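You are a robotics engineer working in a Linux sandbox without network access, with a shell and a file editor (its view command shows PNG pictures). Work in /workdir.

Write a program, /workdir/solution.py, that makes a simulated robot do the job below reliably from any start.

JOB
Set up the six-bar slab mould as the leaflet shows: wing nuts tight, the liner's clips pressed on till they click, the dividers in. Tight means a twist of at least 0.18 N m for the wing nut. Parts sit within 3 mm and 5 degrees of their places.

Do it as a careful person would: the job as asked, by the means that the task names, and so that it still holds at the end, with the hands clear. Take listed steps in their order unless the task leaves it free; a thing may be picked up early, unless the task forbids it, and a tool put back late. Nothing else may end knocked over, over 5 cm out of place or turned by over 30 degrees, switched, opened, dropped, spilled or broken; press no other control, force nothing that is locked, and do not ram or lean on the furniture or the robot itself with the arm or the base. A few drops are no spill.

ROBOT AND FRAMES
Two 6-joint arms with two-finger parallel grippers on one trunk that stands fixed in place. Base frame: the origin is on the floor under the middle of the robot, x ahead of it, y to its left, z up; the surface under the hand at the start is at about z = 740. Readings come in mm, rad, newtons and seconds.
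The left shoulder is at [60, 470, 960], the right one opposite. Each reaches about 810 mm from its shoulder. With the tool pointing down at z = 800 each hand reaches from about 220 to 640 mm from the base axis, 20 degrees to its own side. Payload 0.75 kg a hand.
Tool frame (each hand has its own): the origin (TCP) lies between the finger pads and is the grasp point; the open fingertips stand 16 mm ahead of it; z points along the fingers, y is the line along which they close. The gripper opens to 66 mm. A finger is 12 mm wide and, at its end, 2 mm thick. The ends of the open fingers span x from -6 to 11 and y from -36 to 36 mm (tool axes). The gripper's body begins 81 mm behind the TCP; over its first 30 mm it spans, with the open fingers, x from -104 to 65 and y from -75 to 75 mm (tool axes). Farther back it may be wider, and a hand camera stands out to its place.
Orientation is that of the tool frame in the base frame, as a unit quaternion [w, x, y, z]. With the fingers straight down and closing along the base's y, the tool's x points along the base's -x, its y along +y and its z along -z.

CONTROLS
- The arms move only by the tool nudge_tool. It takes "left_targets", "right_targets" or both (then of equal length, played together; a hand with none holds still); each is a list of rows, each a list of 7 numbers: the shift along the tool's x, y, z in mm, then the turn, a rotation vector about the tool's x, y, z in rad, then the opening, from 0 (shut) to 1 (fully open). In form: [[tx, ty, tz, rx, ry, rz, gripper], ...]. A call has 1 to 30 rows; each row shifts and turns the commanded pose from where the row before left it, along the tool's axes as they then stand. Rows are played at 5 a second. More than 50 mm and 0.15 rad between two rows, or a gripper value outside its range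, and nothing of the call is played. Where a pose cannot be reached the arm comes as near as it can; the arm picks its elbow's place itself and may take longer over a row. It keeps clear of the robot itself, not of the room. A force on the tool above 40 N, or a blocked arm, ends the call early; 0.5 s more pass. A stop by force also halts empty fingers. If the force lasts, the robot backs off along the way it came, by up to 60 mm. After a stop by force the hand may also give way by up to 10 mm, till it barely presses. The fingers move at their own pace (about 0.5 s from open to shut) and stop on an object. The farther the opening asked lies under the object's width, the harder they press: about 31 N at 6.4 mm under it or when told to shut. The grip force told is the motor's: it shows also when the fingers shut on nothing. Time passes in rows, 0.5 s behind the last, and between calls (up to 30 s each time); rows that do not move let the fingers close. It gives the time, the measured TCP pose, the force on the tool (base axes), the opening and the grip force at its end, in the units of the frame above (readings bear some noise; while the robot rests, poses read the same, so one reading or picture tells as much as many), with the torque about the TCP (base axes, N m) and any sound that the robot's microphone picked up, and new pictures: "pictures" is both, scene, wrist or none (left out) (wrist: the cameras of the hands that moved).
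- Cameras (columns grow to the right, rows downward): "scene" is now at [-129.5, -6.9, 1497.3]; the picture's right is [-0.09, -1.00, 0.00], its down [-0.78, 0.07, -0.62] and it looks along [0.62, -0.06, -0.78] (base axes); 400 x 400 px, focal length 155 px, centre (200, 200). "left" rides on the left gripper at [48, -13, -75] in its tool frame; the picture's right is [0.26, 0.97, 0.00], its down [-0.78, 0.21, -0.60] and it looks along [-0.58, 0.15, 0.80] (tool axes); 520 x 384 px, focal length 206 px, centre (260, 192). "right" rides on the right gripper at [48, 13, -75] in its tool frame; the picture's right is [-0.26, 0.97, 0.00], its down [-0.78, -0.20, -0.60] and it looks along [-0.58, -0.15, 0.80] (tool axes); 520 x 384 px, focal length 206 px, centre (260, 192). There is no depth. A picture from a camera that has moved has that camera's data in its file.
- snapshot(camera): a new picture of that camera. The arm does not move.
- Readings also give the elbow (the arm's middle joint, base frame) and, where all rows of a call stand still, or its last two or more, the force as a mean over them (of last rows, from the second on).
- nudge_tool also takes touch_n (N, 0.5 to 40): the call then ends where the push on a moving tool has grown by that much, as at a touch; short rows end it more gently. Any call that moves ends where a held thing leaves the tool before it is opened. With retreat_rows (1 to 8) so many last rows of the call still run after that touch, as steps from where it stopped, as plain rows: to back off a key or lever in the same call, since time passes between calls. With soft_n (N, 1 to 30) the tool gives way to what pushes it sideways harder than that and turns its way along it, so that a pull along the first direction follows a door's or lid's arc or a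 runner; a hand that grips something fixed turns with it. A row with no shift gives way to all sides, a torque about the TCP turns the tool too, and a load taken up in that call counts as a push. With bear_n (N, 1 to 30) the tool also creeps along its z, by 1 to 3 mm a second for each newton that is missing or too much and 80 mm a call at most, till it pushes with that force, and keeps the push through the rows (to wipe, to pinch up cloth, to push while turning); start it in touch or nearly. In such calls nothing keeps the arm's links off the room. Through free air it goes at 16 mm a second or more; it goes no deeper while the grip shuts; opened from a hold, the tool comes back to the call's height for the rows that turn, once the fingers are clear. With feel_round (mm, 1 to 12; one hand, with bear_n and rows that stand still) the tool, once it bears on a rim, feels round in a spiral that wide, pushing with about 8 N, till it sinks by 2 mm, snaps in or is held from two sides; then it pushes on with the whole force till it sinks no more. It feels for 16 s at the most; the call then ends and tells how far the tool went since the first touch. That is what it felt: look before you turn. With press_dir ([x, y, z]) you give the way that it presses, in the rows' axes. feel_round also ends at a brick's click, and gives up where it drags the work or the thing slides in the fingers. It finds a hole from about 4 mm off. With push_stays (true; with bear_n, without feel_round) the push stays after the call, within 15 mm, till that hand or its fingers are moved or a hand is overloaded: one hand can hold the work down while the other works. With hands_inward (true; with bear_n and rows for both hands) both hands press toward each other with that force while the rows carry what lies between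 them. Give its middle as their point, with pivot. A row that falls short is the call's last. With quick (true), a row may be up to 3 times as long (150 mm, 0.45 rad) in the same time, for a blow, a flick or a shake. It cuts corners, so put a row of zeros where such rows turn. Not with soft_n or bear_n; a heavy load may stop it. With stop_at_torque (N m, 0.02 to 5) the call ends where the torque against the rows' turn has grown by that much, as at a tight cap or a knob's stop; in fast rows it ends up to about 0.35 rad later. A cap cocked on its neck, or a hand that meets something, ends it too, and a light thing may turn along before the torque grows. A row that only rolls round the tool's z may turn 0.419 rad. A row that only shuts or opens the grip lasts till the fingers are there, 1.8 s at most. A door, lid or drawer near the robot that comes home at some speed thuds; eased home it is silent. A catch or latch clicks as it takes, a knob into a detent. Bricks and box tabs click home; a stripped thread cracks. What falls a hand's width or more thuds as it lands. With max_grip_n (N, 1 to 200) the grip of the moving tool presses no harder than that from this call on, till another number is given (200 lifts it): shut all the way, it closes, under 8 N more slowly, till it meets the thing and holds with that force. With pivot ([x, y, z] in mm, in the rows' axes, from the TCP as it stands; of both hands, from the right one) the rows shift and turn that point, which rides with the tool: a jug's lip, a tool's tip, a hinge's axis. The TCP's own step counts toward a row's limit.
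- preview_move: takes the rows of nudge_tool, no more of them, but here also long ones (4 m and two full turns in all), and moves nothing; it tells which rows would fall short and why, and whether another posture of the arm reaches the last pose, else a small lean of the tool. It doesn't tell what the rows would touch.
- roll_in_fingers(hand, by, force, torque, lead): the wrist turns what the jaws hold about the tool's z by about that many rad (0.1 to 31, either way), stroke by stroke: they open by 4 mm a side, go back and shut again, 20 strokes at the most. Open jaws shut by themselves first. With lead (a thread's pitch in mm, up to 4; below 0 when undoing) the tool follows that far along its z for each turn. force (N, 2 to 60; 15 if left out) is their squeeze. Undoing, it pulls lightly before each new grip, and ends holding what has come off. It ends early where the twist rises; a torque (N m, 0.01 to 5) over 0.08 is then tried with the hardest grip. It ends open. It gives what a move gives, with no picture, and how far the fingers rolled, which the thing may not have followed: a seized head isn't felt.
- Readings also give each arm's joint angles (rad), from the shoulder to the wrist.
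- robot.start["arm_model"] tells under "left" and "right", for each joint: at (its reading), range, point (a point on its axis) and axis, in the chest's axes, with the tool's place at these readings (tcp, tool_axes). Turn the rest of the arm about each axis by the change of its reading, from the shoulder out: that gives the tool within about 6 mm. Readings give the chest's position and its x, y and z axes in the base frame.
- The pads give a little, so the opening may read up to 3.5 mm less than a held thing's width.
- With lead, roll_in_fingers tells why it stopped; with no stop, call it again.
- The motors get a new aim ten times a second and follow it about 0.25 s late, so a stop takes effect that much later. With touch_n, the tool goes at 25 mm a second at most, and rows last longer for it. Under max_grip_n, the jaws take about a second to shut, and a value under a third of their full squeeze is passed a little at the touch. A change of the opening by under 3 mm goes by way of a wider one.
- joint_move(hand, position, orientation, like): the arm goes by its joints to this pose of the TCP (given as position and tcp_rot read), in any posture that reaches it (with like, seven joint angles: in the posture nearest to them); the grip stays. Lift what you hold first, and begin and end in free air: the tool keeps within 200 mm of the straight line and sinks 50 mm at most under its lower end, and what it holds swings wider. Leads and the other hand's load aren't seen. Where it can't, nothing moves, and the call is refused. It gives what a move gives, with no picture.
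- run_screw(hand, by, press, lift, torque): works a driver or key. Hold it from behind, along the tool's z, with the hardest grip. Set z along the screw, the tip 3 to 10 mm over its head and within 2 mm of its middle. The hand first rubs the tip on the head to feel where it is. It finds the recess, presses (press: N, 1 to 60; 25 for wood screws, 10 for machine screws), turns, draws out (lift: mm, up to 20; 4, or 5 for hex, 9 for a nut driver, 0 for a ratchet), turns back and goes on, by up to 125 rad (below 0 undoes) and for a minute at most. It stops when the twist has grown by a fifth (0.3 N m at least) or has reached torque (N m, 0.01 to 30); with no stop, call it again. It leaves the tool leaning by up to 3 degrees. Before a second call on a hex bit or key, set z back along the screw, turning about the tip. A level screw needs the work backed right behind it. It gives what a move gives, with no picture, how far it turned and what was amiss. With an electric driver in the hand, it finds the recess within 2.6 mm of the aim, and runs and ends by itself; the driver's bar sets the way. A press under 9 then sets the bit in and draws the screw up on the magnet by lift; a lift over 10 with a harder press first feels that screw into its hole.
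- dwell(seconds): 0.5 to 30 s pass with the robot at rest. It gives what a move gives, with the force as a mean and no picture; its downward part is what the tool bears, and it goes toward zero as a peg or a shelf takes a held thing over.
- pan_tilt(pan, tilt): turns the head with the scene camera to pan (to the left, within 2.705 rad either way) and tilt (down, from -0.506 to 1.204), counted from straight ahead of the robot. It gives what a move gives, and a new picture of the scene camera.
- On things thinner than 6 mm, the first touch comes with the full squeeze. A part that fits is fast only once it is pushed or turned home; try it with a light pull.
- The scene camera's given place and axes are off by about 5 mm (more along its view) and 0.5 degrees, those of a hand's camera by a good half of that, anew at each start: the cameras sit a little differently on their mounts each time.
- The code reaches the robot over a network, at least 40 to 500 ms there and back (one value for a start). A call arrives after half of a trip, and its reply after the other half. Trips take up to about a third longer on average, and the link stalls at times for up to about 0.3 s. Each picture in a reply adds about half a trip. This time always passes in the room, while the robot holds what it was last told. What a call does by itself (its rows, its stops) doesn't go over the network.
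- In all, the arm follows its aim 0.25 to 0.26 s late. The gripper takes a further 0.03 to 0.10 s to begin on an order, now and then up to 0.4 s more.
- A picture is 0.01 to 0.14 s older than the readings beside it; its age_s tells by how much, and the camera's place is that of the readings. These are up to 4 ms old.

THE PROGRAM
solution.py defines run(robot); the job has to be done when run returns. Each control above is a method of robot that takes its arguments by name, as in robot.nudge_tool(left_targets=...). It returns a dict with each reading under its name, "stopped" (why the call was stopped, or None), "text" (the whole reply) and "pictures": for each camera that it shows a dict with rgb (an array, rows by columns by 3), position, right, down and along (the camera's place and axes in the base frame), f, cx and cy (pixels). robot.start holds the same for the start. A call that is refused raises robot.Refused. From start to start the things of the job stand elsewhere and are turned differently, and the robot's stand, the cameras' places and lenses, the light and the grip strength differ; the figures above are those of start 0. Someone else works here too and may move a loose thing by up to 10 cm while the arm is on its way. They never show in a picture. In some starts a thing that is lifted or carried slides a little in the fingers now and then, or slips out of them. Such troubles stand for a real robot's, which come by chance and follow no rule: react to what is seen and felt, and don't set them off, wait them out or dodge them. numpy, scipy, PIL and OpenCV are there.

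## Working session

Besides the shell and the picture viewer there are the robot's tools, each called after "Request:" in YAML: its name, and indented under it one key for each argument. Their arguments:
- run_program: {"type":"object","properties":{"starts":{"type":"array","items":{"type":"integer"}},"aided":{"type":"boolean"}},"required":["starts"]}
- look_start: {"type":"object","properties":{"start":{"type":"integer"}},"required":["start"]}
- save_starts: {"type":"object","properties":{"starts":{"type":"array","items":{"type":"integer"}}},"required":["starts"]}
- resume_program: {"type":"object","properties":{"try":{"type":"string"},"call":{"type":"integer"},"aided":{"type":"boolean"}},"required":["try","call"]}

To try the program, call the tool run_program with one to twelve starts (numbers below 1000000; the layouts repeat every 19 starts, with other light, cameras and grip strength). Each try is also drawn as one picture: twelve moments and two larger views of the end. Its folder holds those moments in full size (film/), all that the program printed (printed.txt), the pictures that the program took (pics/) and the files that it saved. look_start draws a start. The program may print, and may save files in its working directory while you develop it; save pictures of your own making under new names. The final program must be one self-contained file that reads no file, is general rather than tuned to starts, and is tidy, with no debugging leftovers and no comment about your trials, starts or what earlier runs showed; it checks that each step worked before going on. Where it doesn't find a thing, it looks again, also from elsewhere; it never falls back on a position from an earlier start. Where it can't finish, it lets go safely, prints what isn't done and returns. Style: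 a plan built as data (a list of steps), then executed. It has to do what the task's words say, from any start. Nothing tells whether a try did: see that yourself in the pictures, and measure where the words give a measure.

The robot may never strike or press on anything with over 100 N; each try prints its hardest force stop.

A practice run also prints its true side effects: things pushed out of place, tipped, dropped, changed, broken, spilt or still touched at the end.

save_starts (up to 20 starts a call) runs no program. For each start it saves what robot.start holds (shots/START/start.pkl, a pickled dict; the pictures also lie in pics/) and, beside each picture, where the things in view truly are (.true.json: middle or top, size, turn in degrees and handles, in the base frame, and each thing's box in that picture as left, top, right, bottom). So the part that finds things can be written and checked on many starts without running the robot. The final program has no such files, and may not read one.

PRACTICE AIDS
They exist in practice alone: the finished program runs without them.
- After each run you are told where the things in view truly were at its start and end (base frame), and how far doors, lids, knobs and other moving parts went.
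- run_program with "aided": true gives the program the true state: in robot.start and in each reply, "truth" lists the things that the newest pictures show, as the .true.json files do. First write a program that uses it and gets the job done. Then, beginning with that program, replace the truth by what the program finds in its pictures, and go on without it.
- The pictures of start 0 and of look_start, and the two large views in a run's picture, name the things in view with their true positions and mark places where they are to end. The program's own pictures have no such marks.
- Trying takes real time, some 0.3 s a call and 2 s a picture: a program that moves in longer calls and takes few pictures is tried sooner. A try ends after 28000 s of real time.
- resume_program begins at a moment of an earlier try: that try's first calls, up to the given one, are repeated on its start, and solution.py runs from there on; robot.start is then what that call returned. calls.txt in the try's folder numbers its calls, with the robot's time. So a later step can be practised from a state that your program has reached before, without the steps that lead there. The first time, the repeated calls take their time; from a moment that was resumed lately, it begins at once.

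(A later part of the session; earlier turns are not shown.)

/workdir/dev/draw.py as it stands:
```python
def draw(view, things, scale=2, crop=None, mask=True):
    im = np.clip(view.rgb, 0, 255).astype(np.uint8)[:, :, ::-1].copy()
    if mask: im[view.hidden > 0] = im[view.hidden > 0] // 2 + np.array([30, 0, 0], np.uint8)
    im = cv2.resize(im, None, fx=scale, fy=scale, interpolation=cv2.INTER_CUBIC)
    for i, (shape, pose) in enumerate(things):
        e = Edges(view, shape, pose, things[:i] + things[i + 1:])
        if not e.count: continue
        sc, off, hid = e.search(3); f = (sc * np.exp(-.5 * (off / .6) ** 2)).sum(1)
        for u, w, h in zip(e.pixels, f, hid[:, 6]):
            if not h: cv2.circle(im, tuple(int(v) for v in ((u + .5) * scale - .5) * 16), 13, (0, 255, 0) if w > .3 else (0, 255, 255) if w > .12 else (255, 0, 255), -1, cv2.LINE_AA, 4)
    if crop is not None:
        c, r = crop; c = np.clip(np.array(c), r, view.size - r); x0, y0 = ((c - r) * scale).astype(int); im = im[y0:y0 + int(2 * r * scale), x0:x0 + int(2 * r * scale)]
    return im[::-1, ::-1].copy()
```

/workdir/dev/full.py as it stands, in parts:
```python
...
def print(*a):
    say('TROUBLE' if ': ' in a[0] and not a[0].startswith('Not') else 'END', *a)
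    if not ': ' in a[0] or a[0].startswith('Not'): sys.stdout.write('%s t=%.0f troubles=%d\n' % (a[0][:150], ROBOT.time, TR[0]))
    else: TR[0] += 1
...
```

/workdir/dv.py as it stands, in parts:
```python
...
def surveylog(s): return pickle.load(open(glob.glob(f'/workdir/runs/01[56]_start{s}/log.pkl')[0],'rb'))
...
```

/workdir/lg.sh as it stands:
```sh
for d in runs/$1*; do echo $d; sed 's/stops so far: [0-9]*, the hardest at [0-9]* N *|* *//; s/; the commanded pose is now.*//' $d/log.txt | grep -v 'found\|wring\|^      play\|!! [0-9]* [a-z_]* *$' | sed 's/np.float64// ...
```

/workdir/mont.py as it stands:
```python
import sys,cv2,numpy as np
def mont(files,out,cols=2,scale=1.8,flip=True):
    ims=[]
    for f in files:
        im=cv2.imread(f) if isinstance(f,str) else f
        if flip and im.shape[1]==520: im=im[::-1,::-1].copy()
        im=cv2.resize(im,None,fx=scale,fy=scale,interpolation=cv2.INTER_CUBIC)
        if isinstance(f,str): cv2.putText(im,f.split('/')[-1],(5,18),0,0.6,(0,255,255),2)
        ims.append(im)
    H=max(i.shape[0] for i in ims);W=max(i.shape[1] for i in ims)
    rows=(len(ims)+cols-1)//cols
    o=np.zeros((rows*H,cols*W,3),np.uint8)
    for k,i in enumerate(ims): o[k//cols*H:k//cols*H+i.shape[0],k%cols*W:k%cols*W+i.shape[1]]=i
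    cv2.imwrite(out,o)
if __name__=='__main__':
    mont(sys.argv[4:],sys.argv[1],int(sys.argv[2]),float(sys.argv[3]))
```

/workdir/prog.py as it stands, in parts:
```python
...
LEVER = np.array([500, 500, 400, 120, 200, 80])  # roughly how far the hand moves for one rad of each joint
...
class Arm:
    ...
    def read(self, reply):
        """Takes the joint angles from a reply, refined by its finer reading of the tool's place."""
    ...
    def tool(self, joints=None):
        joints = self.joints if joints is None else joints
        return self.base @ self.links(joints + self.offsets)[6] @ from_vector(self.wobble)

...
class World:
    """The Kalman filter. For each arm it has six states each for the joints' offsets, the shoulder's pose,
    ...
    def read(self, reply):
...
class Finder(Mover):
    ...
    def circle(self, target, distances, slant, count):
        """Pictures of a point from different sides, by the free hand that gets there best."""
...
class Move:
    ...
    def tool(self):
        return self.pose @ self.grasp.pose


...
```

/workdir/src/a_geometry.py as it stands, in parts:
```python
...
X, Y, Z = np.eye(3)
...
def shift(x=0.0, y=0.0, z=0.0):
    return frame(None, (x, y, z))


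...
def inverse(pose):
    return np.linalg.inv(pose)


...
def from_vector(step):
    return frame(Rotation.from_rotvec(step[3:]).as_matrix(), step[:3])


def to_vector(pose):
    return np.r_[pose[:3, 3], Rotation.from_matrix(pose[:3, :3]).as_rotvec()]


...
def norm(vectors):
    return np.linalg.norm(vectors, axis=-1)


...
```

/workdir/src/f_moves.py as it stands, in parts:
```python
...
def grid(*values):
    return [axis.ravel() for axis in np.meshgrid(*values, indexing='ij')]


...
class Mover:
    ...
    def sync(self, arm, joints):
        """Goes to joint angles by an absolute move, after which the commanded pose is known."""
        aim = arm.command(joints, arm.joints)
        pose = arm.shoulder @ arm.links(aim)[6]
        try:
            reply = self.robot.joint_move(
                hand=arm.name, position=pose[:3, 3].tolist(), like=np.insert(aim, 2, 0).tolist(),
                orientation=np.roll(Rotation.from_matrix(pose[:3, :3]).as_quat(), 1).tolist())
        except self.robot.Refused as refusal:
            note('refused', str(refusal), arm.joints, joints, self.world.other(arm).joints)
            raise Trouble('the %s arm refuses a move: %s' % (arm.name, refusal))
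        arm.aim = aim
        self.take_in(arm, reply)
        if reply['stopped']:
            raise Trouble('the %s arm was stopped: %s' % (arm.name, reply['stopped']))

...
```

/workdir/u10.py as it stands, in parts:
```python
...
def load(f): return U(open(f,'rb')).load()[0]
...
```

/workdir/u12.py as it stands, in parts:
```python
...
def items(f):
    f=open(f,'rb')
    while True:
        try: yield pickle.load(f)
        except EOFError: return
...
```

View /workdir/v/m.png

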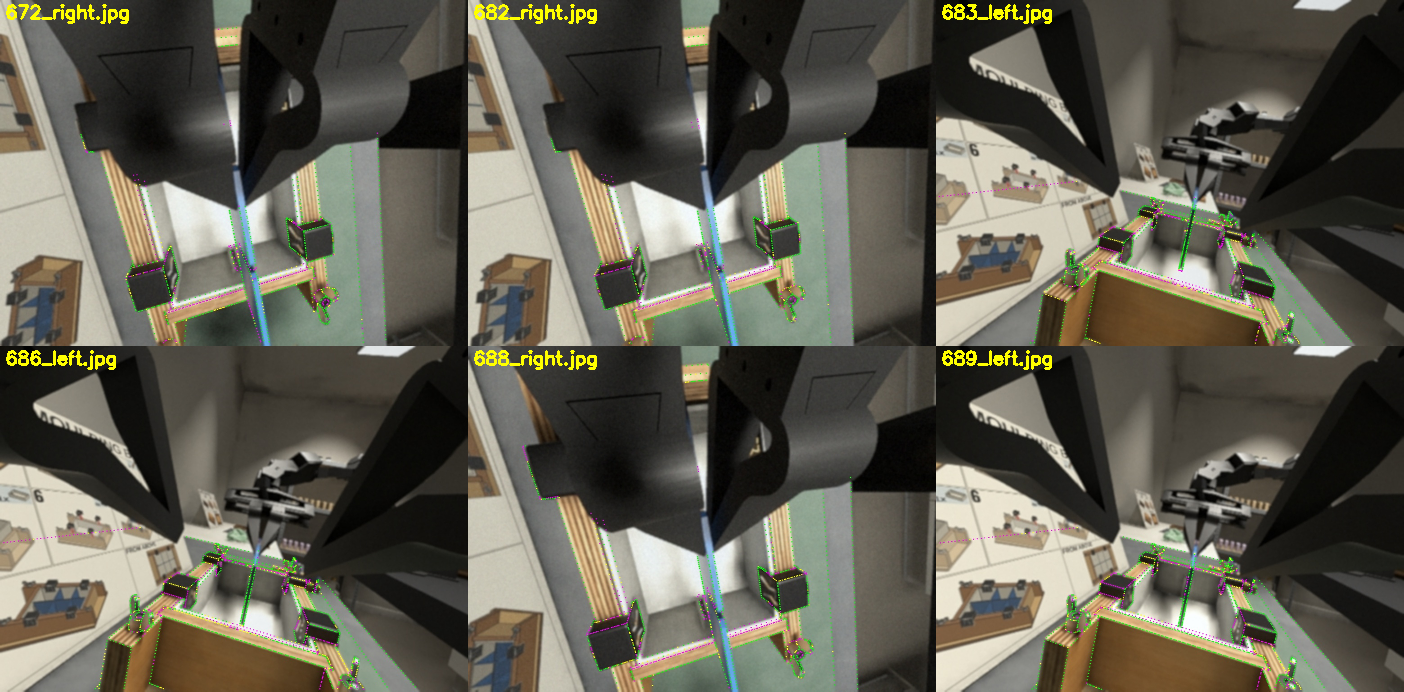

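```bash
cd /workdir && export OMP_NUM_THREADS=1; ls runs | tail -32 | tr '\n' ' '; cat > z1.py <<'E'
import glob,re,collections
S=collections.defaultdict(list)
for d in sorted(glob.glob('runs/0[34]*')):
    if int(d[5:8])<33: continue
    try: L=open(d+'/log.txt').read().split('\nSTEP ')
    except: continue
    for s in L[1:]:
        name=s.split(' [')[0]
        if 'approach' in s:
            k=re.sub('near |far |left |right ','',name)
            n=s.count('] depth')+s.count('] pull')
            S[k].append(str(n)+('T' if 'TROUBLE' in s else ''))
for k,v in S.items(): print(k,' '.join(v))
E
python3 z1.py
cat > z2.py <<'E'
from dv import *
import glob,pickle,collections
R=[]
for d in sorted(glob.glob('runs/0[34]*')):
    if int(d[5:8])<37: continue
    try: f=open(d+'/plays.pkl','rb')
    except: continue
    L=[]
    while True:
        try: L.append(pickle.load(f))
        except EOFError: break
    R.append((d,L))
print(collections.Counter(p[8] for d,L in R for p in L))
print(R[-1][1][5])
E
python3 z2.py; cat dv.py
```

```text
022_start5 023_start15 024_start15 025_start15 026_start15 027_start15 028_start15 029_start15 030_start15 031_start14 031_start2 032_start2 032_start7 033_start15 033_start2 034_start15 034_start2 035_start15 035_start2 036_start15 036_start9 037_start15 038_start15 038_start9 039_start18 039_start9 040_start10 040_start18 041_start20 041_start34 042_start22 042_start37 put on the long wall 2 1 5 1 0T 2 1 1 1 1 1T 1 1 2 0T 1 1 1 1 1 1 4
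put in the end wall 1 3 2 3 3 4 3 5 2 1 7 1 3 2 1
start the wing nut 2 2 1 2 1 1 0T 1 1 2 2 1 1 1 1 1 1 1 1 1 1 1 1 1 1
put in the liner 1 1 1 1 1 1
press on the clip 2T 10T 10T 1 1T 3 1 1 3 2 1 1T 1T 10T 10T 1 1 3 2 1 1 1 2 10T 3 1 7
put in the long divider 2 2 1 1 10T 10T 10T 10T 10T
put in the short divider 1 1 2 1 1 1 4 3 0T 1 1
Counter({'travel': 1502, 'tighten': 397, 'align': 350, 'take': 265, 'let_go': 221, 'line_up': 212, 'park': 154, 'enter': 117, 'start_nut': 101, 'press_down': 96, 'snap_on': 84, 'leave': 75, 'set_down': 75, 'stir': 68, 'close_on': 50, 'clip_on': 44, 'insert': 39, 'review': 32, 'watch': 29, 'withdraw': 19, 'stroke': 19, 'shove': 4, 'run': 1})
('left', 8, array([ 0.87,  0.3 ,  1.58, -0.29,  1.35, -1.67]), array([[ 0.84,  0.27,  1.62, -0.28,  1.32, -1.75],
       [ 0.77,  0.21,  1.69, -0.25,  1.27, -1.9 ],
       [ 0.67,  0.12,  1.8 , -0.21,  1.21, -2.1 ],
       [ 0.58,  0.04,  1.9 , -0.17,  1.14, -2.31],
       [ 0.5 , -0.04,  2.  , -0.14,  1.08, -2.49],
       [ 0.46, -0.07,  2.04, -0.12,  1.05, -2.57],
       [ 0.44, -0.09,  2.06, -0.12,  1.04, -2.61],
       [ 0.42, -0.11,  2.08, -0.11,  1.02, -2.66]]), array([ 0.41, -0.13,  2.08, -0.11,  1.02, -2.66]), array([ 0.42, -0.11,  2.09, -0.11,  1.03, -2.66]), array([0.  , 4.4 , 3.8 , 0.04, 0.05, 0.  ]), None, 'travel')
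"""dev helpers for offline work"""
from prog import *
import os, prog, pickle, time, glob, sys
from mont import mont
np.set_printoptions(precision=2, suppress=True, linewidth=220)
BOARDS=[(482,-80),(532,-30),(482,20),(532,-30),(432,-30),(482,20),(482,20),(532,20),(482,20),(482,20),(532,20),(482,20),(432,-30),(482,20),(482,-30),(432,70),(482,-30),(482,-80),(482,20)]
exec(open('/workdir/dev/draw.py').read())
KINDS={'long wall':LONG_WALL,'end wall':END_WALL,'small liner':LINER,'long divider':LONG_DIVIDER,'short divider':SHORT_DIVIDER,'wing nut':NUT,'liner clip':CLIP}
def surveylog(s): return pickle.load(open(glob.glob(f'/workdir/runs/01[56]_start{s}/log.pkl')[0],'rb'))
def truths(s):
    try: return pickle.load(open('/workdir/truth.pkl','rb'))[s]
    except Exception: pass
    start,log,_=surveylog(s); T={}
    for r in [start]+[r for _,_,r in log]:
        for t in r.get('truth') or []:
            T[(t['name'],*np.round(np.array(t['centre'])/6))]=t
    out=[]
    for t in T.values():
        t=dict(t); t['c']=np.array(t['centre'])-[*BOARDS[s],749]
        if not any(o['name']==t['name'] and norm(o['c']-t['c'])<5 for o in out): out.append(t)
    return out
def truepose(t): k=KINDS[t['name']]; return frame(None,t['c'])@turn(2,t['yaw']*DEGREE)@frame(None,-k.shape.centre)
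def replay(s,each=None):
    start,log,aims=surveylog(s)
    w=World(start,find_board(start['pictures']['scene'])); w.add(BASE, shift(BASE_X), spread((0.7, 0.7, 0.05), (0.02, 0.02, 0.3))); V=[]
    if each: each(w)
    for name,kw,r in log:
        w.read(r)
        for a in w.arms:
            if a.name in (r.get('pictures') or {}):
                v=w.absorb(a,r['pictures'][a.name]); v.arm=a; v.joints=a.joints; v.raw=r['pictures'][a.name]['rgb']; V.append(v)
    return w,V
def mkview(raw,cam,f,tint,hid,name=None):
    v=View(dict(rgb=raw,f=f,cx=raw.shape[1]/2,cy=raw.shape[0]/2),cam); v.tones-=tint.astype(np.float32); v.hidden=np.unpackbits(hid).reshape(v.hidden.shape).astype(np.float32); v.name=name; return v
def views(s): return [mkview(*x) for x in pickle.load(open('/workdir/vs/%d.pkl'%s,'rb'))]
```

```bash
cd /workdir && export OMP_NUM_THREADS=1; cat > z2.py <<'E'
from dv import *
import glob,pickle,collections
st,_,_=surveylog(0); W=World(st,shift(482,-80,749)); A={a.name:a for a in W.arms}
R=[]
for d in sorted(glob.glob('runs/0[34]*')):
    if int(d[5:8])<37: continue
    try: f=open(d+'/plays.pkl','rb')
    except: continue
    L=[]
    while True:
        try: L.append(pickle.load(f))
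        except EOFError: break
    R.append((d,L))
pickle.dump(R,open('/tmp/plays.pkl','wb'))
rows=[];pairs=[]
for d,L in R:
    prev={}
    for p in L:
        n,c,q0,t,aim,q,w,held,fn=p; a=A[n]
        e=a.tool(q)[:3,3]-a.tool(t[-1])[:3,3]
        if fn in('align','line_up'):
            dist=norm(a.tool(q0)[:3,3]-a.tool(t[-1])[:3,3])
            rows.append((dist,*e,fn=='align'))
            if n in prev and prev[n][1] in ('align','line_up','travel'): pairs.append((dist,*prev[n][0],*e,prev[n][1]=='travel'))
        prev[n]=(e,fn)
rows=np.array(rows);pairs=np.array(pairs)
for lo,hi in((0,1),(1,2),(2,4),(4,8),(8,14),(14,100)):
    m=(rows[:,0]>=lo)&(rows[:,0]<hi); print(lo,hi,m.sum(),'mean',rows[m,1:4].mean(0),'rms',np.sqrt((rows[m,1:4]**2).mean(0)))
for tr in(0,1):
    P=pairs[pairs[:,7]==tr]
    print(tr,len(P),[np.corrcoef(P[:,1+i],P[:,4+i])[0,1].round(2) for i in range(3)], P[:,1:4].std(0),P[:,4:7].std(0))
d,L=R[-1]
for p in L:
    n,c,q0,t,aim,q,w,held,fn=p; a=A[n]
    if 668<=c<=730 and n=='right': print(c,fn,len(t),'move',a.tool(t[-1])[:3,3]-a.tool(q0)[:3,3],'e',a.tool(q)[:3,3]-a.tool(t[-1])[:3,3],((q-t[-1])*1e3).round(0),'aim-q',((aim-q)*1e3).round(0))
print(t[-1],w)
E
python3 z2.py
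```

```text
0 1 6 mean [ 0.1  -0.16  1.2 ] rms [0.73 0.93 3.1 ]
1 2 40 mean [-0.17 -0.18 -0.26] rms [1.11 0.91 1.43]
2 4 91 mean [-0.28  0.11 -0.21] rms [1.34 1.21 1.65]
4 8 91 mean [-1.58  1.49  0.92] rms [2.57 2.69 3.4 ]
8 14 68 mean [ 0.18 -0.36  3.74] rms [3.18 3.66 6.47]
14 100 265 mean [-0.33  0.13  0.03] rms [1.47 1.54 2.13]
0 225 [np.float64(0.86), np.float64(0.86), np.float64(0.82)] [2.31 2.55 3.86] [2.12 2.3  3.63]
1 278 [np.float64(0.51), np.float64(0.52), np.float64(0.54)] [1.68 1.54 1.82] [1.33 1.53 1.87]
668 take 3 move [-0.69  0.15 40.18] e [-0.71  1.28  1.31] [ 1. -3.  6. 12.  0. -5.] aim-q [ -3. -26. -18.  -6.   3.   8.]
669 travel 15 move [ 72.9  296.67  52.97] e [-5.59  3.84  4.6 ] [ 10. -20.  27.   9. -15.  -8.] aim-q [ -4.   8. -43.  -1.  14.  11.]
670 align 2 move [  5.97  -2.88 -20.4 ] e [-1.23  1.29  4.3 ] [  2. -11.   9.   6.  -5.  -1.] aim-q [ -8.  -2. -25.   4.   3.  -2.]
671 align 1 move [ 0.91 -1.61 -4.44] e [-0.56  1.63  4.26] [ 2. -7.  3.  7. -3.  1.] aim-q [ -8.  -6. -19.   1.   3.  -1.]
672 align 1 move [ 0.58 -1.6  -4.41] e [-0.45  1.48  4.25] [ 1. -6.  2.  7. -2.  1.] aim-q [ -7.  -7. -18.   1.   2.  -2.]
673 enter 5 move [  0.57  -1.33 -14.25] e [-1.12  0.66  3.05] [  1. -10.  13.   9.  -6.   1.] aim-q [ -3.  -3. -14.   1.   5.  -4.]
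675 stir 23 move [ 1.14 -0.18 -2.65] e [-2.11  2.57  4.78] [  5. -12.   9.   3.  -7.   6.] aim-q [-10.  -1. -25.   7.   7.  -9.]
678 align 1 move [ 1.88 -3.02  5.56] e [-0.71  1.58  5.96] [  3. -15.  13.   6. -12.  -8.] aim-q [ -9. -28. -29.   3.  12.  11.]
680 align 1 move [ 0.87 -1.7  -5.85] e [-1.63  1.93  5.22] [  3. -12.  12.  11.  -8.  -3.] aim-q [ -9.  -0. -28.  -3.   8.   6.]
682 align 1 move [ 1.41 -1.76 -5.15] e [-1.04  1.79  4.97] [  3. -11.   9.   9.  -7.  -2.] aim-q [ -9.  -2. -25.  -1.   7.   4.]
684 enter 5 move [  1.16  -1.62 -14.85] e [-0.45  1.3   5.11] [  2. -14.  16.  12. -14.  -1.] aim-q [ -6.   1. -28.  -2.  12.  -2.]
687 stir 23 move [ 0.59 -0.63 -6.13] e [-1.49  1.4   4.14] [  3. -12.  13.   9.  -8.   5.] aim-q [ -8.  -1. -29.   1.   8.  -8.]
690 align 1 move [ 1.37 -0.26  7.4 ] e [-3.92  4.12  0.81] [ 8. -3.  6.  6. -5.  4.] aim-q [ -2.  -9. -22.   2.   5.  -1.]
692 align 1 move [ 3.78 -3.61 -0.79] e [-0.69  2.06  3.73] [ 2. -5.  2. 10. -4. -3.] aim-q [ -8.  -8. -19.  -1.   4.   4.]
694 align 1 move [ 0.64 -1.9  -4.01] e [-2.38  0.16 -2.64] [ 1. -4. 19. 13. -8. -3.] aim-q [ -7.  -9. -21.  -4.   7.   3.]
696 enter 3 move [ 2.78  0.07 -7.52] e [-0.44  1.1   4.92] [ 1. -9.  5.  5. -3.  2.] aim-q [ -5.  -4. -21.   4.   1.  -5.]
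699 stir 23 move [ 0.44 -0.75 -5.59] e [-4.15  4.07  5.16] [  8. -14.  16.  13. -10.  -1.] aim-q [-12.   2. -33.  -3.  10.  -2.]
702 align 1 move [ 3.9  -4.07  5.34] e [-2.86  2.26 -1.49] [ 5. -3. 13. 11. -9. -1.] aim-q [-11. -10. -29.  -3.   9.   4.]
704 align 1 move [ 3.18 -2.23  1.32] e [-2.85  2.3  -0.88] [ 5. -3. 11.  8. -7.  1.] aim-q [-11. -10. -27.  -0.   7.  -2.]
706 align 1 move [ 2.92 -2.2   0.8 ] e [-1.92  0.96  0.8 ] [ 2. -3.  6.  6.  0.  3.] aim-q [ -8.  -9. -22.   2.  -0.  -5.]
708 enter 4 move [  1.94  -0.73 -10.77] e [-1.42 -0.45  3.44] [  0. -14.  18.   6.  -6.   1.] aim-q [ -3.   1. -20.   3.   4.  -4.]
711 stir 23 move [ 1.27 -0.04 -3.17] e [-0.84  0.17  3.36] [  1. -15.  21.  11. -13.  -6.] aim-q [ -5.   2. -37.  -1.  13.   3.]
714 align 1 move [ 0.64 -0.6   7.58] e [-1.55  0.5  -2.57] [ 2. -1. 11.  5. -7.  2.] aim-q [ -1. -12. -27.   3.   7.   1.]
716 align 1 move [ 1.66 -0.18  2.48] e [-1.24  1.08  1.65] [ 2. -2.  0.  2.  2.  2.] aim-q [ -8. -11. -16.   6.  -2.  -3.]
718 align 1 move [ 1.37 -1.1  -1.54] e [-1.03  1.18  1.71] [ 1. -3.  2.  6. -0. -1.] aim-q [ -7. -10. -18.   2.  -1.   2.]
720 enter 4 move [  1.24  -1.02 -11.76] e [-1.42  0.74  3.25] [  2. -10.  11.   5.  -4.   2.] aim-q [ -5.  -3. -12.   4.   2.  -5.]
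723 stir 23 move [ 1.34 -1.   -2.73] e [-2.31  4.29  5.8 ] [  6. -10.   7.  12.  -9.  -6.] aim-q [-11.  -3. -23.  -2.   9.   3.]
726 withdraw 4 move [-0.32 -0.25 24.94] e [-1.    1.19  2.25] [ 1. -5.  6.  7. -4. -0.] aim-q [ -2. -37. -23.   1.   4.   3.]
727 travel 1 move [ 3.26 -4.98 -7.92] e [-3.72  3.5   4.43] [  7. -12.  13.   9.  -7.  -4.] aim-q [-13.  -1. -29.  -1.   7.   7.]
728 align 2 move [  3.96  -2.85 -20.68] e [-3.93  2.75  3.53] [  6. -14.  19.  11.  -9.  -2.] aim-q [-12.   1. -21.  -1.   7.  -1.]
729 align 1 move [ 3.92 -2.94 -3.49] e [-3.08  2.79  3.42] [ 6. -9.  9.  6. -4.  1.] aim-q [-12.  -4. -25.   2.   4.   2.]
730 align 1 move [ 3.06 -2.65 -3.2 ] e [-2.93  2.61  3.3 ] [ 5. -9.  8.  5. -3.  2.] aim-q [-11.  -4. -24.   3.   3.  -3.]
[ 0.1  -0.35  1.75  0.    1.35  0.  ] [ 0.    3.38  4.39 -0.    0.37 -0.  ]
```

```bash
cd /workdir && export OMP_NUM_THREADS=1; cat > z3.py <<'E'
from dv import *
R=pickle.load(open('/tmp/plays.pkl','rb'))
for d,L in R:
  for name in ('left','right'):
    rows=[]
    for p in L:
        n,c,q0,t,aim,q,w,held,fn=p
        if n!=name or aim is None or fn not in('align','line_up','travel','let_go','park'): continue
        before=t[-2] if len(t)>1 else q0
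        way=np.clip((t[-1]-before)*LEVER/.3,-1,1)
        ok=(np.abs(way)>.99)&(np.abs(q-t[-1]).max()<.04)
        rows.append((q-t[-1],way,w,ok))
    if len(rows)<30: continue
    E,Wy,Wt,OK=map(np.array,zip(*rows)); out=''
    for j in range(6):
        m=OK[:,j]; X=np.c_[Wy[m,j],np.ones(m.sum())]; y=E[m,j]*1e3
        b=np.linalg.lstsq(X,y,rcond=None)[0]
        out+=' | %5.1f %5.1f  %.1f>%.1f'%(*b,np.sqrt((y**2).mean()),(y-X@b).std())
    print(d[5:].ljust(12),name[0],len(rows),out)
E
python3 z3.py
```

```text
038_start9   l 144  |   1.6   1.1  2.8>2.2 |  -0.2  -0.3  2.7>2.7 |   0.2   2.2  6.3>5.9 |  -0.4  -0.9  4.6>4.5 |  -0.0  -1.2  4.1>3.9 |  -3.2   0.0  5.6>4.5
038_start9   r 102  |   1.4   1.2  2.8>2.2 |  -0.6  -1.2  3.6>3.3 |  -0.6   2.1  6.8>6.5 |  -1.4   0.2  4.6>4.3 |  -0.9   0.2  4.9>4.8 |  -1.8  -1.7  5.0>4.3
039_start18  l 122  |  -0.1   0.7  3.1>3.0 |  -0.4  -0.6  3.5>3.4 |   0.2   1.4  4.9>4.7 |  -0.7   0.4  4.2>4.1 |  -0.3  -1.0  3.9>3.8 |  -3.0  -1.7  6.1>5.1
039_start9   l 147  |   1.3   0.0  2.7>2.4 |   0.4   2.1  3.3>2.3 |  -1.0   1.2  3.1>2.5 |  -0.4  -1.3  7.7>7.6 |  -1.2  -1.8  4.2>3.4 |  -2.5  -0.2  8.3>7.9
040_start10  l 103  |   0.5  -0.5  1.9>1.8 |   0.6  -0.8  2.4>2.2 |  -0.7   1.4  3.4>3.0 |  -1.3   0.8  4.2>3.9 |  -0.6  -1.4  3.5>3.2 |  -4.8  -2.3  6.7>4.0
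040_start18  l 112  |   0.7   0.3  3.0>2.9 |   0.3  -1.4  4.8>4.6 |   0.2   3.3  6.0>5.0 |   0.7  -0.7  4.2>4.1 |  -0.3  -3.3  6.0>4.9 |  -2.2   0.5  6.0>5.6
041_start20  l 179  |   1.1   0.8  3.0>2.7 |   0.6  -0.2  3.5>3.5 |  -0.4   0.0  5.9>5.9 |  -0.3  -1.5  4.4>4.1 |  -0.9   0.4  4.4>4.3 |  -4.2  -0.6  6.2>4.5
041_start20  r 259  |   1.2   0.6  2.6>2.2 |  -0.8  -1.4  3.9>3.5 |  -1.4   1.4  7.4>7.1 |  -0.4  -0.6  5.3>5.3 |  -1.6  -0.3  5.6>5.4 |  -3.3  -0.9  6.7>5.8
041_start34  l 220  |  -0.3   0.3  2.6>2.6 |  -0.9   3.4  6.8>5.9 |  -3.5  -7.6  15.6>12.7 |  -1.7   0.1  5.3>5.0 |  -1.7   1.5  6.0>5.5 |  -4.4  -4.2  9.3>6.6
041_start34  r 108  |   2.0   0.1  3.1>2.3 |  -0.5  -1.0  5.1>5.0 |  -1.5   3.3  8.7>7.9 |   0.2  -0.8  3.4>3.3 |  -0.4  -1.2  5.4>5.2 |  -3.2  -0.5  5.0>4.0
042_start22  l 271  |   0.5   0.7  2.5>2.4 |  -0.2   3.8  7.0>5.9 |  -0.7  -4.1  10.0>9.1 |  -0.6   1.8  6.3>6.0 |  -1.0   1.9  6.0>5.6 |  -4.1  -2.1  7.8>6.2
042_start22  r 206  |   1.8  -0.4  2.9>2.2 |  -0.1   1.3  3.9>3.7 |   1.1  -2.1  6.5>6.0 |  -0.4  -2.3  4.7>4.0 |  -0.9   0.8  4.6>4.4 |  -3.2   0.9  5.4>4.2
042_start37  l 142  |   0.0  -0.1  2.2>2.1 |  -0.1   0.8  4.2>4.1 |   0.1  -0.8  6.8>6.7 |  -0.5  -0.2  4.4>4.4 |  -1.5  -0.7  5.5>5.2 |  -2.5  -0.9  5.2>4.4
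042_start37  r 224  |   0.6   4.6  6.9>5.4 |  -1.3  -3.0  6.9>5.8 |  -2.8   3.9  10.4>8.9 |  -2.1   3.5  7.3>5.6 |  -2.6  -2.4  7.4>6.1 |  -3.9   0.8  7.1>5.8
```

```bash
cd /workdir && export OMP_NUM_THREADS=1; cat > z4.py <<'E'
from dv import *
R=dict(pickle.load(open('/tmp/plays.pkl','rb')))
st,_,_=surveylog(0); W=World(st,shift(482,-80,749)); A={a.name:a for a in W.arms}
import matplotlib; matplotlib.use('Agg'); import matplotlib.pyplot as plt
fig,ax=plt.subplots(4,1,figsize=(14,11))
for k,(d,name) in enumerate((('042_start37','right'),('041_start34','left'),('042_start22','left'),('041_start20','right'))):
    rows=[]; a=A[name]
    for p in R['runs/'+d]:
        n,c,q0,t,aim,q,w,held,fn=p
        if n!=name or aim is None or fn not in('align','line_up','travel','let_go','park'): continue
        rows.append((c,*(a.tool(q)[:3,3]-a.tool(t[-1])[:3,3])))
    rows=np.array(rows)
    for i in range(3): ax[k].plot(rows[:,0],rows[:,1+i],'.',label='xyz'[i])
    for l in open('runs/%s/calls.txt'%d):
        if 'joint_move' in l: ax[k].axvline(int(l.split()[0]),color='k',lw=.3)
    ax[k].set_ylim(-8,8); ax[k].grid(); ax[k].set_title(d+name)
ax[0].legend(); plt.tight_layout(); plt.savefig('v/p.png',dpi=80)
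E
python3 z4.py
```

```text
Traceback (most recent call last):
  File "/workdir/z4.py", line 4, in <module>
    import matplotlib; matplotlib.use('Agg'); import matplotlib.pyplot as plt
    ^^^^^^^^^^^^^^^^^
ModuleNotFoundError: No module named 'matplotlib'
```

```bash
cd /workdir && export OMP_NUM_THREADS=1; cat > z4.py <<'E'
from dv import *
R=dict(pickle.load(open('/tmp/plays.pkl','rb')))
st,_,_=surveylog(0); W=World(st,shift(482,-80,749)); A={a.name:a for a in W.arms}
ims=[]
for k,(d,name) in enumerate((('042_start37','right'),('041_start34','left'),('042_start22','left'),('041_start20','right'))):
    rows=[]; a=A[name]; im=np.full((220,1300,3),255,np.uint8)
    for y in range(-10,11,2): cv2.line(im,(0,110-10*y),(1300,110-10*y),(220,220,220) if y else (0,0,0))
    for l in open('runs/%s/calls.txt'%d):
        if 'joint_move' in l: x=int(int(l.split()[0])*1.2); cv2.line(im,(x,0),(x,220),(150,150,150))
    for p in R['runs/'+d]:
        n,c,q0,t,aim,q,w,held,fn=p
        if n!=name or aim is None or fn not in('align','line_up','travel','let_go','park'): continue
        e=a.tool(q)[:3,3]-a.tool(t[-1])[:3,3]
        for i,col in enumerate(((0,0,255),(0,160,0),(255,0,0))): cv2.circle(im,(int(c*1.2),int(110-10*e[i])),2,col,-1)
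    cv2.putText(im,d+name,(5,15),0,.5,(0,0,0)); ims.append(im)
cv2.imwrite('v/p.png',np.vstack(ims))
E
python3 z4.py
```

```text
(no output)
```

View /workdir/v/p.png

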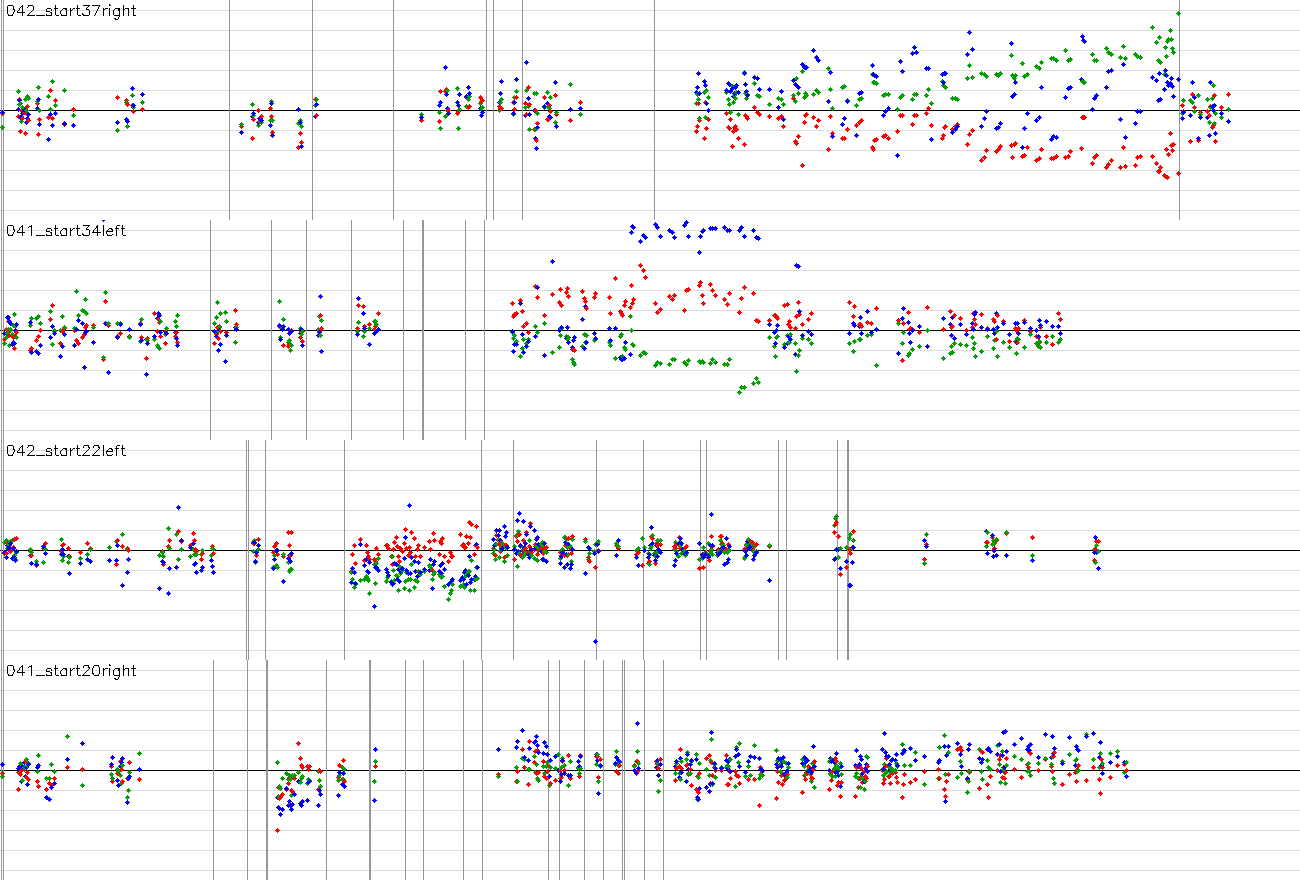

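```bash
cd /workdir && sh lg.sh 042_start22 'stroke\|roll ' 200 > /tmp/l22.txt; grep -n 'STEP.*far.*nut' /tmp/l22.txt | head; awk '/STEP start the far left/{f=1} f{print; n++} n>48{exit}' /tmp/l22.txt; grep -h '] pull' runs/0[34]*/log.txt | sed 's/.*pull//' | tr '\n' ';'
```

```text
87:STEP start the far left wing nut [292 818s cpu 115]
95:STEP tighten the far left wing nut [322 883s cpu 120]
100:STEP start the far left wing nut [331 909s cpu 129]
104:STEP start the far left wing nut [340 939s cpu 134]
109:STEP start the far left wing nut [348 968s cpu 139]
115:STEP start the far left wing nut [366 1006s cpu 141]
122:STEP tighten the far left wing nut [384 1043s cpu 144]
127:STEP start the far left wing nut [392 1065s cpu 150]
129:STEP tighten the far left wing nut [394 1073s cpu 150]
135:STEP tighten the far left wing nut [411 1115s cpu 151]
STEP start the far left wing nut [292 818s cpu 115]
  [294 826s] inspect (92.6, ([ 37., 339.,   9.]), (6.0), (0.0)) (([ 37., 338.,   9.]), 6.0, 0)
  [298 834s] took wing nut [2. 1.] left w 35 33.6 False lean 18.5 [-2.9 0.9 -1.1]
  [306 853s] inspect (92.6, ([-128.,  312.,    9.]), (-150.0), (0.0)) (([-127.,  312.,    9.]), -150.0, 0)
  [310 861s] took wing nut [1. 1.] left w 12.6 12.0 True lean 41.6 [ 0.6 -2.7 0.7]
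  [311 863s] approach left early 0.0 lean 39.7 cost 0.2
  [315 873s] align [-0.5 -0.9 -2.2] [0.5 1. 2.4] 0
  [318 878s] pull 2.7 93.0
STEP tighten the far left wing nut [322 883s cpu 120]
  [322 883s] fork left 32.0
  [323 885s] nut 56.2 134 [-0.2 -0.7 0.1] 9.8 (([104., 110.,  82.]), -22.0, 127)
  [326 895s] nut 54.2 249 [-1.6 -1.1 2.9] 82.4 (([104., 110.,  82.]), -22.0, 127)
TROUBLE tighten the far left wing nut: the wing nut does not show on its stud
STEP start the far left wing nut [331 909s cpu 129]
  [333 920s] inspect (70.6, ([112., 121.,  83.]), (84.0), (8.0)) (([104., 110.,  82.]), -22.0, 127)
  [335 928s] not seen wing nut 1
TROUBLE start the far left wing nut: the wing nut is not where it was
STEP start the far left wing nut [340 939s cpu 134]
  [342 947s] inspect (91.3, ([104., 110.,  82.]), (-23.0), (124.0)) (([104., 110.,  82.]), -22.0, 127)
  [342 947s] shove wing nut [104.2 109.8 81.7] [-26. -15. 0.]
  [346 963s] inspect (88.1, ([-41., 219.,   6.]), (-174.0), (89.0)) (([-41., 219.,   6.]), -174.0, 90)
TROUBLE start the far left wing nut: the left arm finds no free way
STEP start the far left wing nut [348 968s cpu 139]
  [352 976s] took wing nut [90. 13.] left w 34 11.3 False lean 21.9 [ 0.6 -3.3 -3.1]
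  [353 977s] held not seen wing nut
  [360 994s] inspect (92.4, ([-139.,  384.,    8.]), (-97.0), (1.0)) (([-138.,  384.,    9.]), -98.0, 0)
  [364 1003s] took wing nut [ 1. -0.] left w 12.6 2.1 True lean 40.1 [-3.9 1.3 4.3]
TROUBLE start the far left wing nut: the fingers missed the wing nut
STEP start the far left wing nut [366 1006s cpu 141]
  [367 1008s] jump left wing nut 70.8 124 90.4 123 [-2.19 -0.6 0.42 -0.01 -0.01 -0.02]
  [368 1011s] inspect (90.3, ([-139.,  387.,    9.]), (-98.0), (1.0)) (([-138.,  387.,    9.]), -99.0, 0)
  [372 1021s] took wing nut [1. 1.] left w 12.6 12.0 True lean 41.6 [ 2.2 -1.1 -0.4]
  [373 1022s] approach left early 0.0 lean 40.0 cost 0.2
  [377 1032s] align [-1. -3.6 -3.1] [1. 3.6 3.3] 0
  [380 1038s] pull 0.3 92.8
STEP tighten the far left wing nut [384 1043s cpu 144]
  [384 1043s] fork left 32.0
  [385 1045s] nut 54.6 139 [0.3 0.4 0.7] 17.3 (([108., 107.,  82.]), -10.0, 118)
  [387 1051s] nut 54.1 264 [-0.2 -0.8 5. ] -63.2 (([108., 107.,  82.]), -10.0, 118)
TROUBLE tighten the far left wing nut: the wing nut does not show on its stud
STEP start the far left wing nut [392 1065s cpu 150]
GIVEN UP start the far left wing nut
STEP tighten the far left wing nut [394 1073s cpu 150]
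  [394 1073s] fork left 32.0
  [395 1076s] nut None None None None (([ 89., 130.,  21.]), 137.0, 90)
  [397 1082s] nut 87.6 302 [0.1 0.2 0.5] 100.3 (([-33., 129.,  86.]), -80.0, 0)
   !! 400 nudge_tool stopped in row 6 (left hand): the torque grew by the amount asked
TROUBLE tighten the far left wing nut: the fingers have strayed from the wing nut
STEP tighten the far left wing nut [411 1115s cpu 151]
 1.8 90.4; 0.5 91.9; 0.5 91.7; 4.3 94.0; 1.6 92.7; 15.6 186.5; -0.3 135.6; 2.3 93.2; 13.9 88.1; 1.3 91.7; 0.5 92.1; 2.5 92.1; 0.2 91.3; 2.3 93.9; 5.4 90.6; 2.8 91.4; 4.6 90.8; 1.7 94.6; 1.4 91.2; 2.5 91.2; 1.8 92.3; 1.8 90.9; 2.3 95.6; 2.7 92.1; 0.4 92.0; 0.1 92.8; 2.7 93.0; 0.3 92.8; 0.8 92.6; 0.5 91.3; 1.4 91.1; 0.0 92.5;
```

```bash
cd /workdir && export OMP_NUM_THREADS=1; cat > z5.py <<'E'
from dv import *
R=pickle.load(open('/tmp/plays.pkl','rb'))
st,_,_=surveylog(0); W=World(st,shift(482,-80,749)); A={a.name:a for a in W.arms}
dF=np.array([-1,.2,.5,.5,1,3.3])*1e-3
S=[]
for d,L in R:
  sy=[int(l.split()[0]) for l in open(d+'/calls.txt') if 'joint_move' in l]
  for name in A:
    a=A[name]; rows=[]; last=0
    for n,c,q0,t,aim,q,w,held,fn in L:
        if n!=name or aim is None or fn not in('align','line_up','travel','let_go','park','take'): continue
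        way=np.clip((t[-1]-(t[-2] if len(t)>1 else q0))*LEVER/.3,-1,1)
        q=q+way*dF
        rows.append((a.tool(q),a.tool(t[-1]),fn,any(last<s<=c for s in sy))); last=c
    S.append(rows)
for g,gr in((0,0),(.3,.3),(.5,0),(.5,.25),(.5,.5),(.7,.3),(.7,.7),(1,.5)):
    E=[]
    for rows in S:
        D=np.eye(4)
        for T,G,fn,s in rows:
            e=to_vector(inverse(D@G)@T)
            if s and norm(e[:3])>2.5: D=np.eye(4); e=to_vector(inverse(G)@T)
            if fn in('align','line_up') and norm(e[:3])<8: E.append(np.r_[G[:3,:3]@e[:3],1e3*G[:3,:3]@e[3:]])
            if norm(e[:3])<8: D=D@G@from_vector(e*np.r_[[g]*3,[gr]*3])@inverse(G)
    E=np.array(E); print(g,gr,len(E),np.sqrt((E**2).mean(0)),np.median(np.abs(E),0))
E
python3 z5.py
```

```text
0 0 513 [1.73 1.69 2.09 4.08 4.17 3.51] [0.91 0.88 1.13 2.47 2.45 2.24]
0.3 0.3 527 [1.02 0.95 1.72 3.19 3.95 3.26] [0.59 0.61 0.81 2.07 2.52 2.19]
0.5 0 525 [1.01 0.98 1.74 4.13 4.24 3.53] [0.59 0.61 0.85 2.47 2.46 2.24]
0.5 0.25 526 [1.03 0.97 1.73 3.2  3.91 3.23] [0.6  0.58 0.85 2.07 2.49 2.17]
0.5 0.5 526 [1.03 0.97 1.73 3.29 4.03 3.43] [0.6  0.58 0.85 2.03 2.54 2.37]
0.7 0.3 523 [1.08 1.02 1.75 3.2  3.92 3.27] [0.63 0.62 0.84 2.07 2.52 2.25]
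0.7 0.7 523 [1.08 1.02 1.75 3.53 4.21 3.7 ] [0.64 0.61 0.83 2.08 2.67 2.38]
1 0.5 514 [1.22 1.17 1.8  3.23 3.95 3.45] [0.71 0.73 0.82 2.   2.51 2.38]
```

```bash
cd /workdir && for d in runs/03[89]* runs/04*; do echo $d; grep -h 'review base\|review clip' $d/log.txt | sed 's/.*review//; s/np.float64//g; s/array//g' | cut -c1-120; done; sed -n '134,194p' /tmp/l37.txt | cut -c1-170
```

```text
runs/038_start15
runs/038_start9
 base [0. 0. 0.3] 0 (([40.,  1., 42.]), -90.0, 0)
 clip [0.6 1.4 0.2] 0 (([111., -62.,  75.]), -89.0, 0)
 clip [1. 1.8 0.1] 0 (([-33.,  61.,  75.]), 90.0, 0)
 clip [0.6 2. 0.2] 2 (([-32., -63.,  75.]), -90.0, 0)
 clip [0.5 1.9 0.3] 0 (([110.,  59.,  75.]), -90.0, 0)
runs/039_start18
runs/039_start9
runs/040_start10
runs/040_start18
runs/041_start20
 base 1 [2.3 2. 0.4] 0 None
 clip 6 [1.8 2.7 0.2] 0 (([-28.,  63.,  75.]), 90.0, 0)
 clip 3 [0.3 2.2 0.2] 0 (([114., -62.,  75.]), 89.0, 0)
 clip 3 [1.2 1.8 0.1] 0 (([-30., -62.,  75.]), 90.0, 0)
 base 2 [2.4 2.1 0.4] 0 None
 clip 3 [1.7 2.6 0.3] 0 (([-28.,  62.,  75.]), 89.0, 0)
 clip 4 [0.2 2. 0.2] 0 (([113., -62.,  75.]), 89.0, 0)
 clip 3 [1.1 1.8 0.1] 0 (([-30., -62.,  75.]), 91.0, 0)
 base 2 [2.2 2.1 0.4] 0 None
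 clip 3 [1.6 2.4 0.3] 0 (([-30.,  62.,  75.]), 90.0, 0)
 clip 4 [0.2 1.9 0.3] 0 (([113., -63.,  75.]), 89.0, 0)
 clip 3 [1. 1.8 0.2] 0 (([-30., -63.,  75.]), 91.0, 0)
 base 3 [2.1 2.1 0.4] 0 None
 clip 3 [1.5 2.3 0.2] 0 (([-30.,  61.,  75.]), 90.0, 0)
 clip 4 [0.3 1.9 0.3] 0 (([113., -63.,  75.]), 89.0, 0)
 clip 3 [1. 1.7 0.2] 0 (([-30., -63.,  75.]), 90.0, 0)
 base 3 [1.9 2. 0.4] 0 None
 clip 3 [1.4 2.2 0.3] 0 (([-30.,  61.,  75.]), 90.0, 0)
 clip 4 [0.4 1.9 0.3] 0 (([113., -64.,  75.]), 89.0, 0)
 clip 3 [0.9 1.6 0.2] 0 (([-30., -63.,  75.]), 90.0, 0)
runs/041_start34
 base 3 [0.8 0.6 0.2] 0 None
 clip 2 [0.7 0.3 0.3] 0 (([112.,  60.,  75.]), 90.0, 0)
 clip 3 [0.1 0.4 0.1] 0 (([-31.,  61.,  75.]), -90.0, 0)
 clip 4 [0.1 0.2 0.1] 0 (([-32., -63.,  75.]), -90.0, 0)
 base 3 [0.8 0.7 0.2] 0 None
 clip 2 [0.6 0.3 0.3] 0 (([112.,  61.,  75.]), 90.0, 0)
 clip 3 [0.2 0.5 0. ] 0 (([-31.,  61.,  75.]), -90.0, 0)
 clip 4 [0.1 0.2 0.1] 0 (([-32., -63.,  75.]), -90.0, 0)
 base 3 [0.9 0.7 0.2] 0 None
 clip 2 [0.6 0.3 0.3] 0 (([112.,  61.,  75.]), 90.0, 0)
 clip 3 [0.3 0.5 0.1] 0 (([-31.,  61.,  75.]), -90.0, 0)
 clip 4 [0.1 0.2 0.2] 0 (([-32., -63.,  75.]), -90.0, 0)
 base 3 [0.9 0.8 0.2] 0 None
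 clip 2 [0.5 0.2 0.3] 0 (([112.,  61.,  75.]), 90.0, 0)
 clip 3 [0.3 0.5 0.1] 0 (([-31.,  61.,  75.]), -90.0, 0)
 clip 4 [0.2 0.2 0.2] 0 (([-32., -63.,  75.]), -90.0, 0)
 base 3 [0.9 0.8 0.2] 0 None
 clip 2 [0.5 0.2 0.3] 0 (([112.,  60.,  75.]), 90.0, 0)
 clip 3 [0.4 0.5 0.1] 0 (([-31.,  61.,  75.]), -90.0, 0)
 clip 4 [0.3 0.1 0.3] 0 (([-32., -63.,  75.]), -90.0, 0)
runs/042_start22
 base 3 [0.3 2.1 0.3] 0 None
 clip 3 [0.6 2.1 0.1] 0 (([121.,  55.,  75.]), -89.0, 0)
 clip 1 [1. 0.2 0.1] 2 (([-23., -69.,  75.]), -89.0, 0)
 clip 3 [0.5 0.4 0.2] 0 (([-22.,  55.,  75.]), -90.0, 0)
 clip 3 [0.7 1.1 0.2] 0 (([120., -69.,  75.]), 88.0, 0)
runs/042_start37
 base 3 [0. 0. 0.3] 0 None
 clip 2 [1.2 3.6 0.2] 0 (([-31., -60.,  75.]), 91.0, 0)
 clip 2 [0.7 0.5 0.9] 1 (([112., -60.,  75.]), -91.0, 0)
 clip 3 [0.6 2. 0.6] 0 (([111.,  65.,  75.]), 90.0, 0)
 clip 4 [0.7 1.4 0.7] 0 (([-32.,  64.,  75.]), -90.0, 0)
STEP press on the far right clip [455 1170s cpu 152]
  [457 1181s] inspect (73.3, ([-124.,   25.,   14.]), (125.0), (1.0)) (([-124.,   26.,   14.]), -55.0, 0)
  [461 1193s] took clip [ 2. -1.] right w 31.5 30.9 True lean 48.4 [ 0.2 0.6 -0.5]
  [462 1195s] approach right early 0.0 lean 46.5 cost 0.4
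  [464 1200s] align [-0.3 -0.6 -1.8] [0.3 0.6 2. ] 0
  [466 1202s] depth [[ 0.3 0. 12.6] [ 0.1 0. 12.5]] 0
  [468 1208s] depth [[ 1.1 -0.6 8.9] [ 1.1 -0.6 8.9]] 0
  [469 1211s] press 9 -3.7 [[ 0.7 -3.8 -0.2] [ 0.9 -3.8 -0.4]] False (([112., -62.,  75.]), -90.0, 2)
  [470 1212s] press 16 -3.0 [[ 1. -3.1 -0.3] [ 1.2 -3.1 -0.4]] False (([112., -62.,  75.]), -91.0, 2)
   !! 471 nudge_tool heard: snap | 
  [472 1215s] slide 3.0 2.5 -1.4 True (([112., -60.,  75.]), -90.0, 1)
  [476 1218s] left at [[-1.3 -0.4 0.7] [-1.2 -0.4 0.5]] 0 (([112., -60.,  75.]), -90.0, 0)
STEP press on the far left clip [476 1218s cpu 164]
  [478 1227s] inspect (67.6, ([-180.,  203.,    5.]), (78.0), (3.0)) (([-179.,  203.,    5.]), -101.0, 0)
  [482 1237s] took clip [ 1. -1.] left w 31.5 30.9 True lean 29.7 [-0.2 -1.6 1.1]
  [483 1238s] approach left early 0.0 lean 30.1 cost 0.6
  [487 1252s] jump left clip 40.2 120 64.9 122 [ 0.21 -3.8 1.71 -0.03 -0. 0. ]
  [488 1253s] align [ 2.6 -0.1 4. ] [2.6 0.1 4.1] 0
  [490 1256s] depth [[ 3.6 0.2 14.2] [ 3.6 0.2 14.2]] 0
  [492 1263s] depth [[ 3.6 0.8 14. ] [ 3.7 0.8 14.1]] 1
  [493 1267s] watcher True
  [494 1269s] jump left clip 35.0 120 66.2 118 [ 0.3 -4.9 1.13 -0.11 -0.01 -0. ]
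  [496 1271s] jump left clip 60.4 117 72.3 120 [-0.22 3.04 -1.17 0.07 0. 0.01]
  [498 1274s] jump left clip 45.4 125 63.3 126 [-0.31 -4.56 1.94 -0.03 0. 0. ]
  [499 1274s] align [-2.3 0.2 4.9] [2.4 0.3 5.3] 1
  [502 1277s] depth [[-1.3 -2.4 12.7] [-1.4 -2.4 12.5]] 3
   !! 503 nudge_tool heard: pop | 
  [505 1285s] depth [[ 2. -3.2 16.6] [ 1.9 -3.2 16.7]] 0
  [511 1294s] align [1.5 0.8 0.6] [1.5 0.8 0.7] 6
  [514 1298s] depth [[ 1.6 -1.2 12.9] [ 1.7 -1.2 12.9]] 7
  [517 1305s] depth [[ 3.6 -0.3 17.5] [ 3.8 -0.3 17.4]] 0
  [523 1314s] align [3.2 0.6 0. ] [3.2 0.6 0.3] 3
  [526 1317s] depth [[ 2.4 0.5 19.6] [ 2.4 0.5 19.4]] 0
  [529 1325s] depth [[ 0.7 -1.4 17.6] [ 0.4 -1.4 18. ]] 0
  [535 1334s] align [-0.1 -1. -0.5] [0.2 1. 0.6] 3
  [538 1337s] depth [[ 0.5 -1.2 17.9] [ 0.3 -1.2 17.9]] 0
  [541 1344s] depth [[-1. -2.7 19.4] [-1.2 -2.7 19.7]] 0
TROUBLE press on the far left clip: the clip does not go in
STEP press on the far left clip [543 1349s cpu 199]
   !! 544 nudge_tool stopped in row 4 (left hand): the force on the tool passed its limit at 40 N (the readings are from after the stop)
TROUBLE press on the far left clip: the left arm was stopped: stopped in row 4 (left hand): the force on the tool passed its limit at 40 N (the readings are from after th
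STEP press on the far left clip [553 1372s cpu 206]
  [555 1384s] inspect (69.0, ([-31., 306.,  14.]), (122.0), (1.0)) (([-31., 307.,  14.]), -59.0, 0)
  [559 1396s] took clip [4. 1.] left w 31.5 30.9 True lean 25.9 [ 0.3 0.2 -0.7]
  [560 1398s] approach left early 0.0 lean 30.2 cost 0.5
  [562 1405s] align [-0.8 0.1 1.5] [0.8 0.1 1.7] 0
  [564 1407s] jump left clip 70.6 62 81.0 90 [ 0.03 -2.05 -3.93 -0.11 0. -0.01]
  [564 1407s] depth [[ 1.5 -0.6 16.8] [ 0.9 -0.6 16.8]] 0
  [566 1414s] depth [[ 3.3 -0.9 15.7] [ 3.3 -0.9 15.7]] 0
  [567 1419s] jump right clip 30.9 39 63.4 41 [0.01 0.63 2.32 0.08 0. 0.01]
  [567 1419s] watcher True
  [571 1424s] align [ 0.5 0.2 -0. ] [0.5 0.2 0.1] 0
  [574 1426s] depth [[-0.4 1.3 8.8] [-0.4 1.3 8.8]] 0
   !! 575 nudge_tool heard: snap | 
  [575 1430s] press 9 -0.0 [[-0.6 -0. 2.2] [-0.6 -0. 2.3]] True (([112.,  63.,  75.]), 90.0, 1)
  [579 1434s] left at [[-0.3 0.6 2.1] [-0.3 0.6 2.3]] 0 (([112.,  63.,  75.]), 90.0, 0)
STEP press on the near right clip [579 1434s cpu 218]
  [581 1442s] inspect (71.9, ([ 119., -221.,   14.]), (84.0), (1.0)) (([ 120., -220.,   14.]), 84.0, 0)
  [582 1450s] jump right clip 70.5 98 85.0 118 [ 0.77 0.79 2.86 0.05 -0.03 -0.01]
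  [585 1456s] took clip [5. 2.] right w 31.5 30.9 True lean 11.2 [1.7 0.8 2.4]
  [586 1457s] approach right early 0.0 lean 15.3 cost 0.0
```

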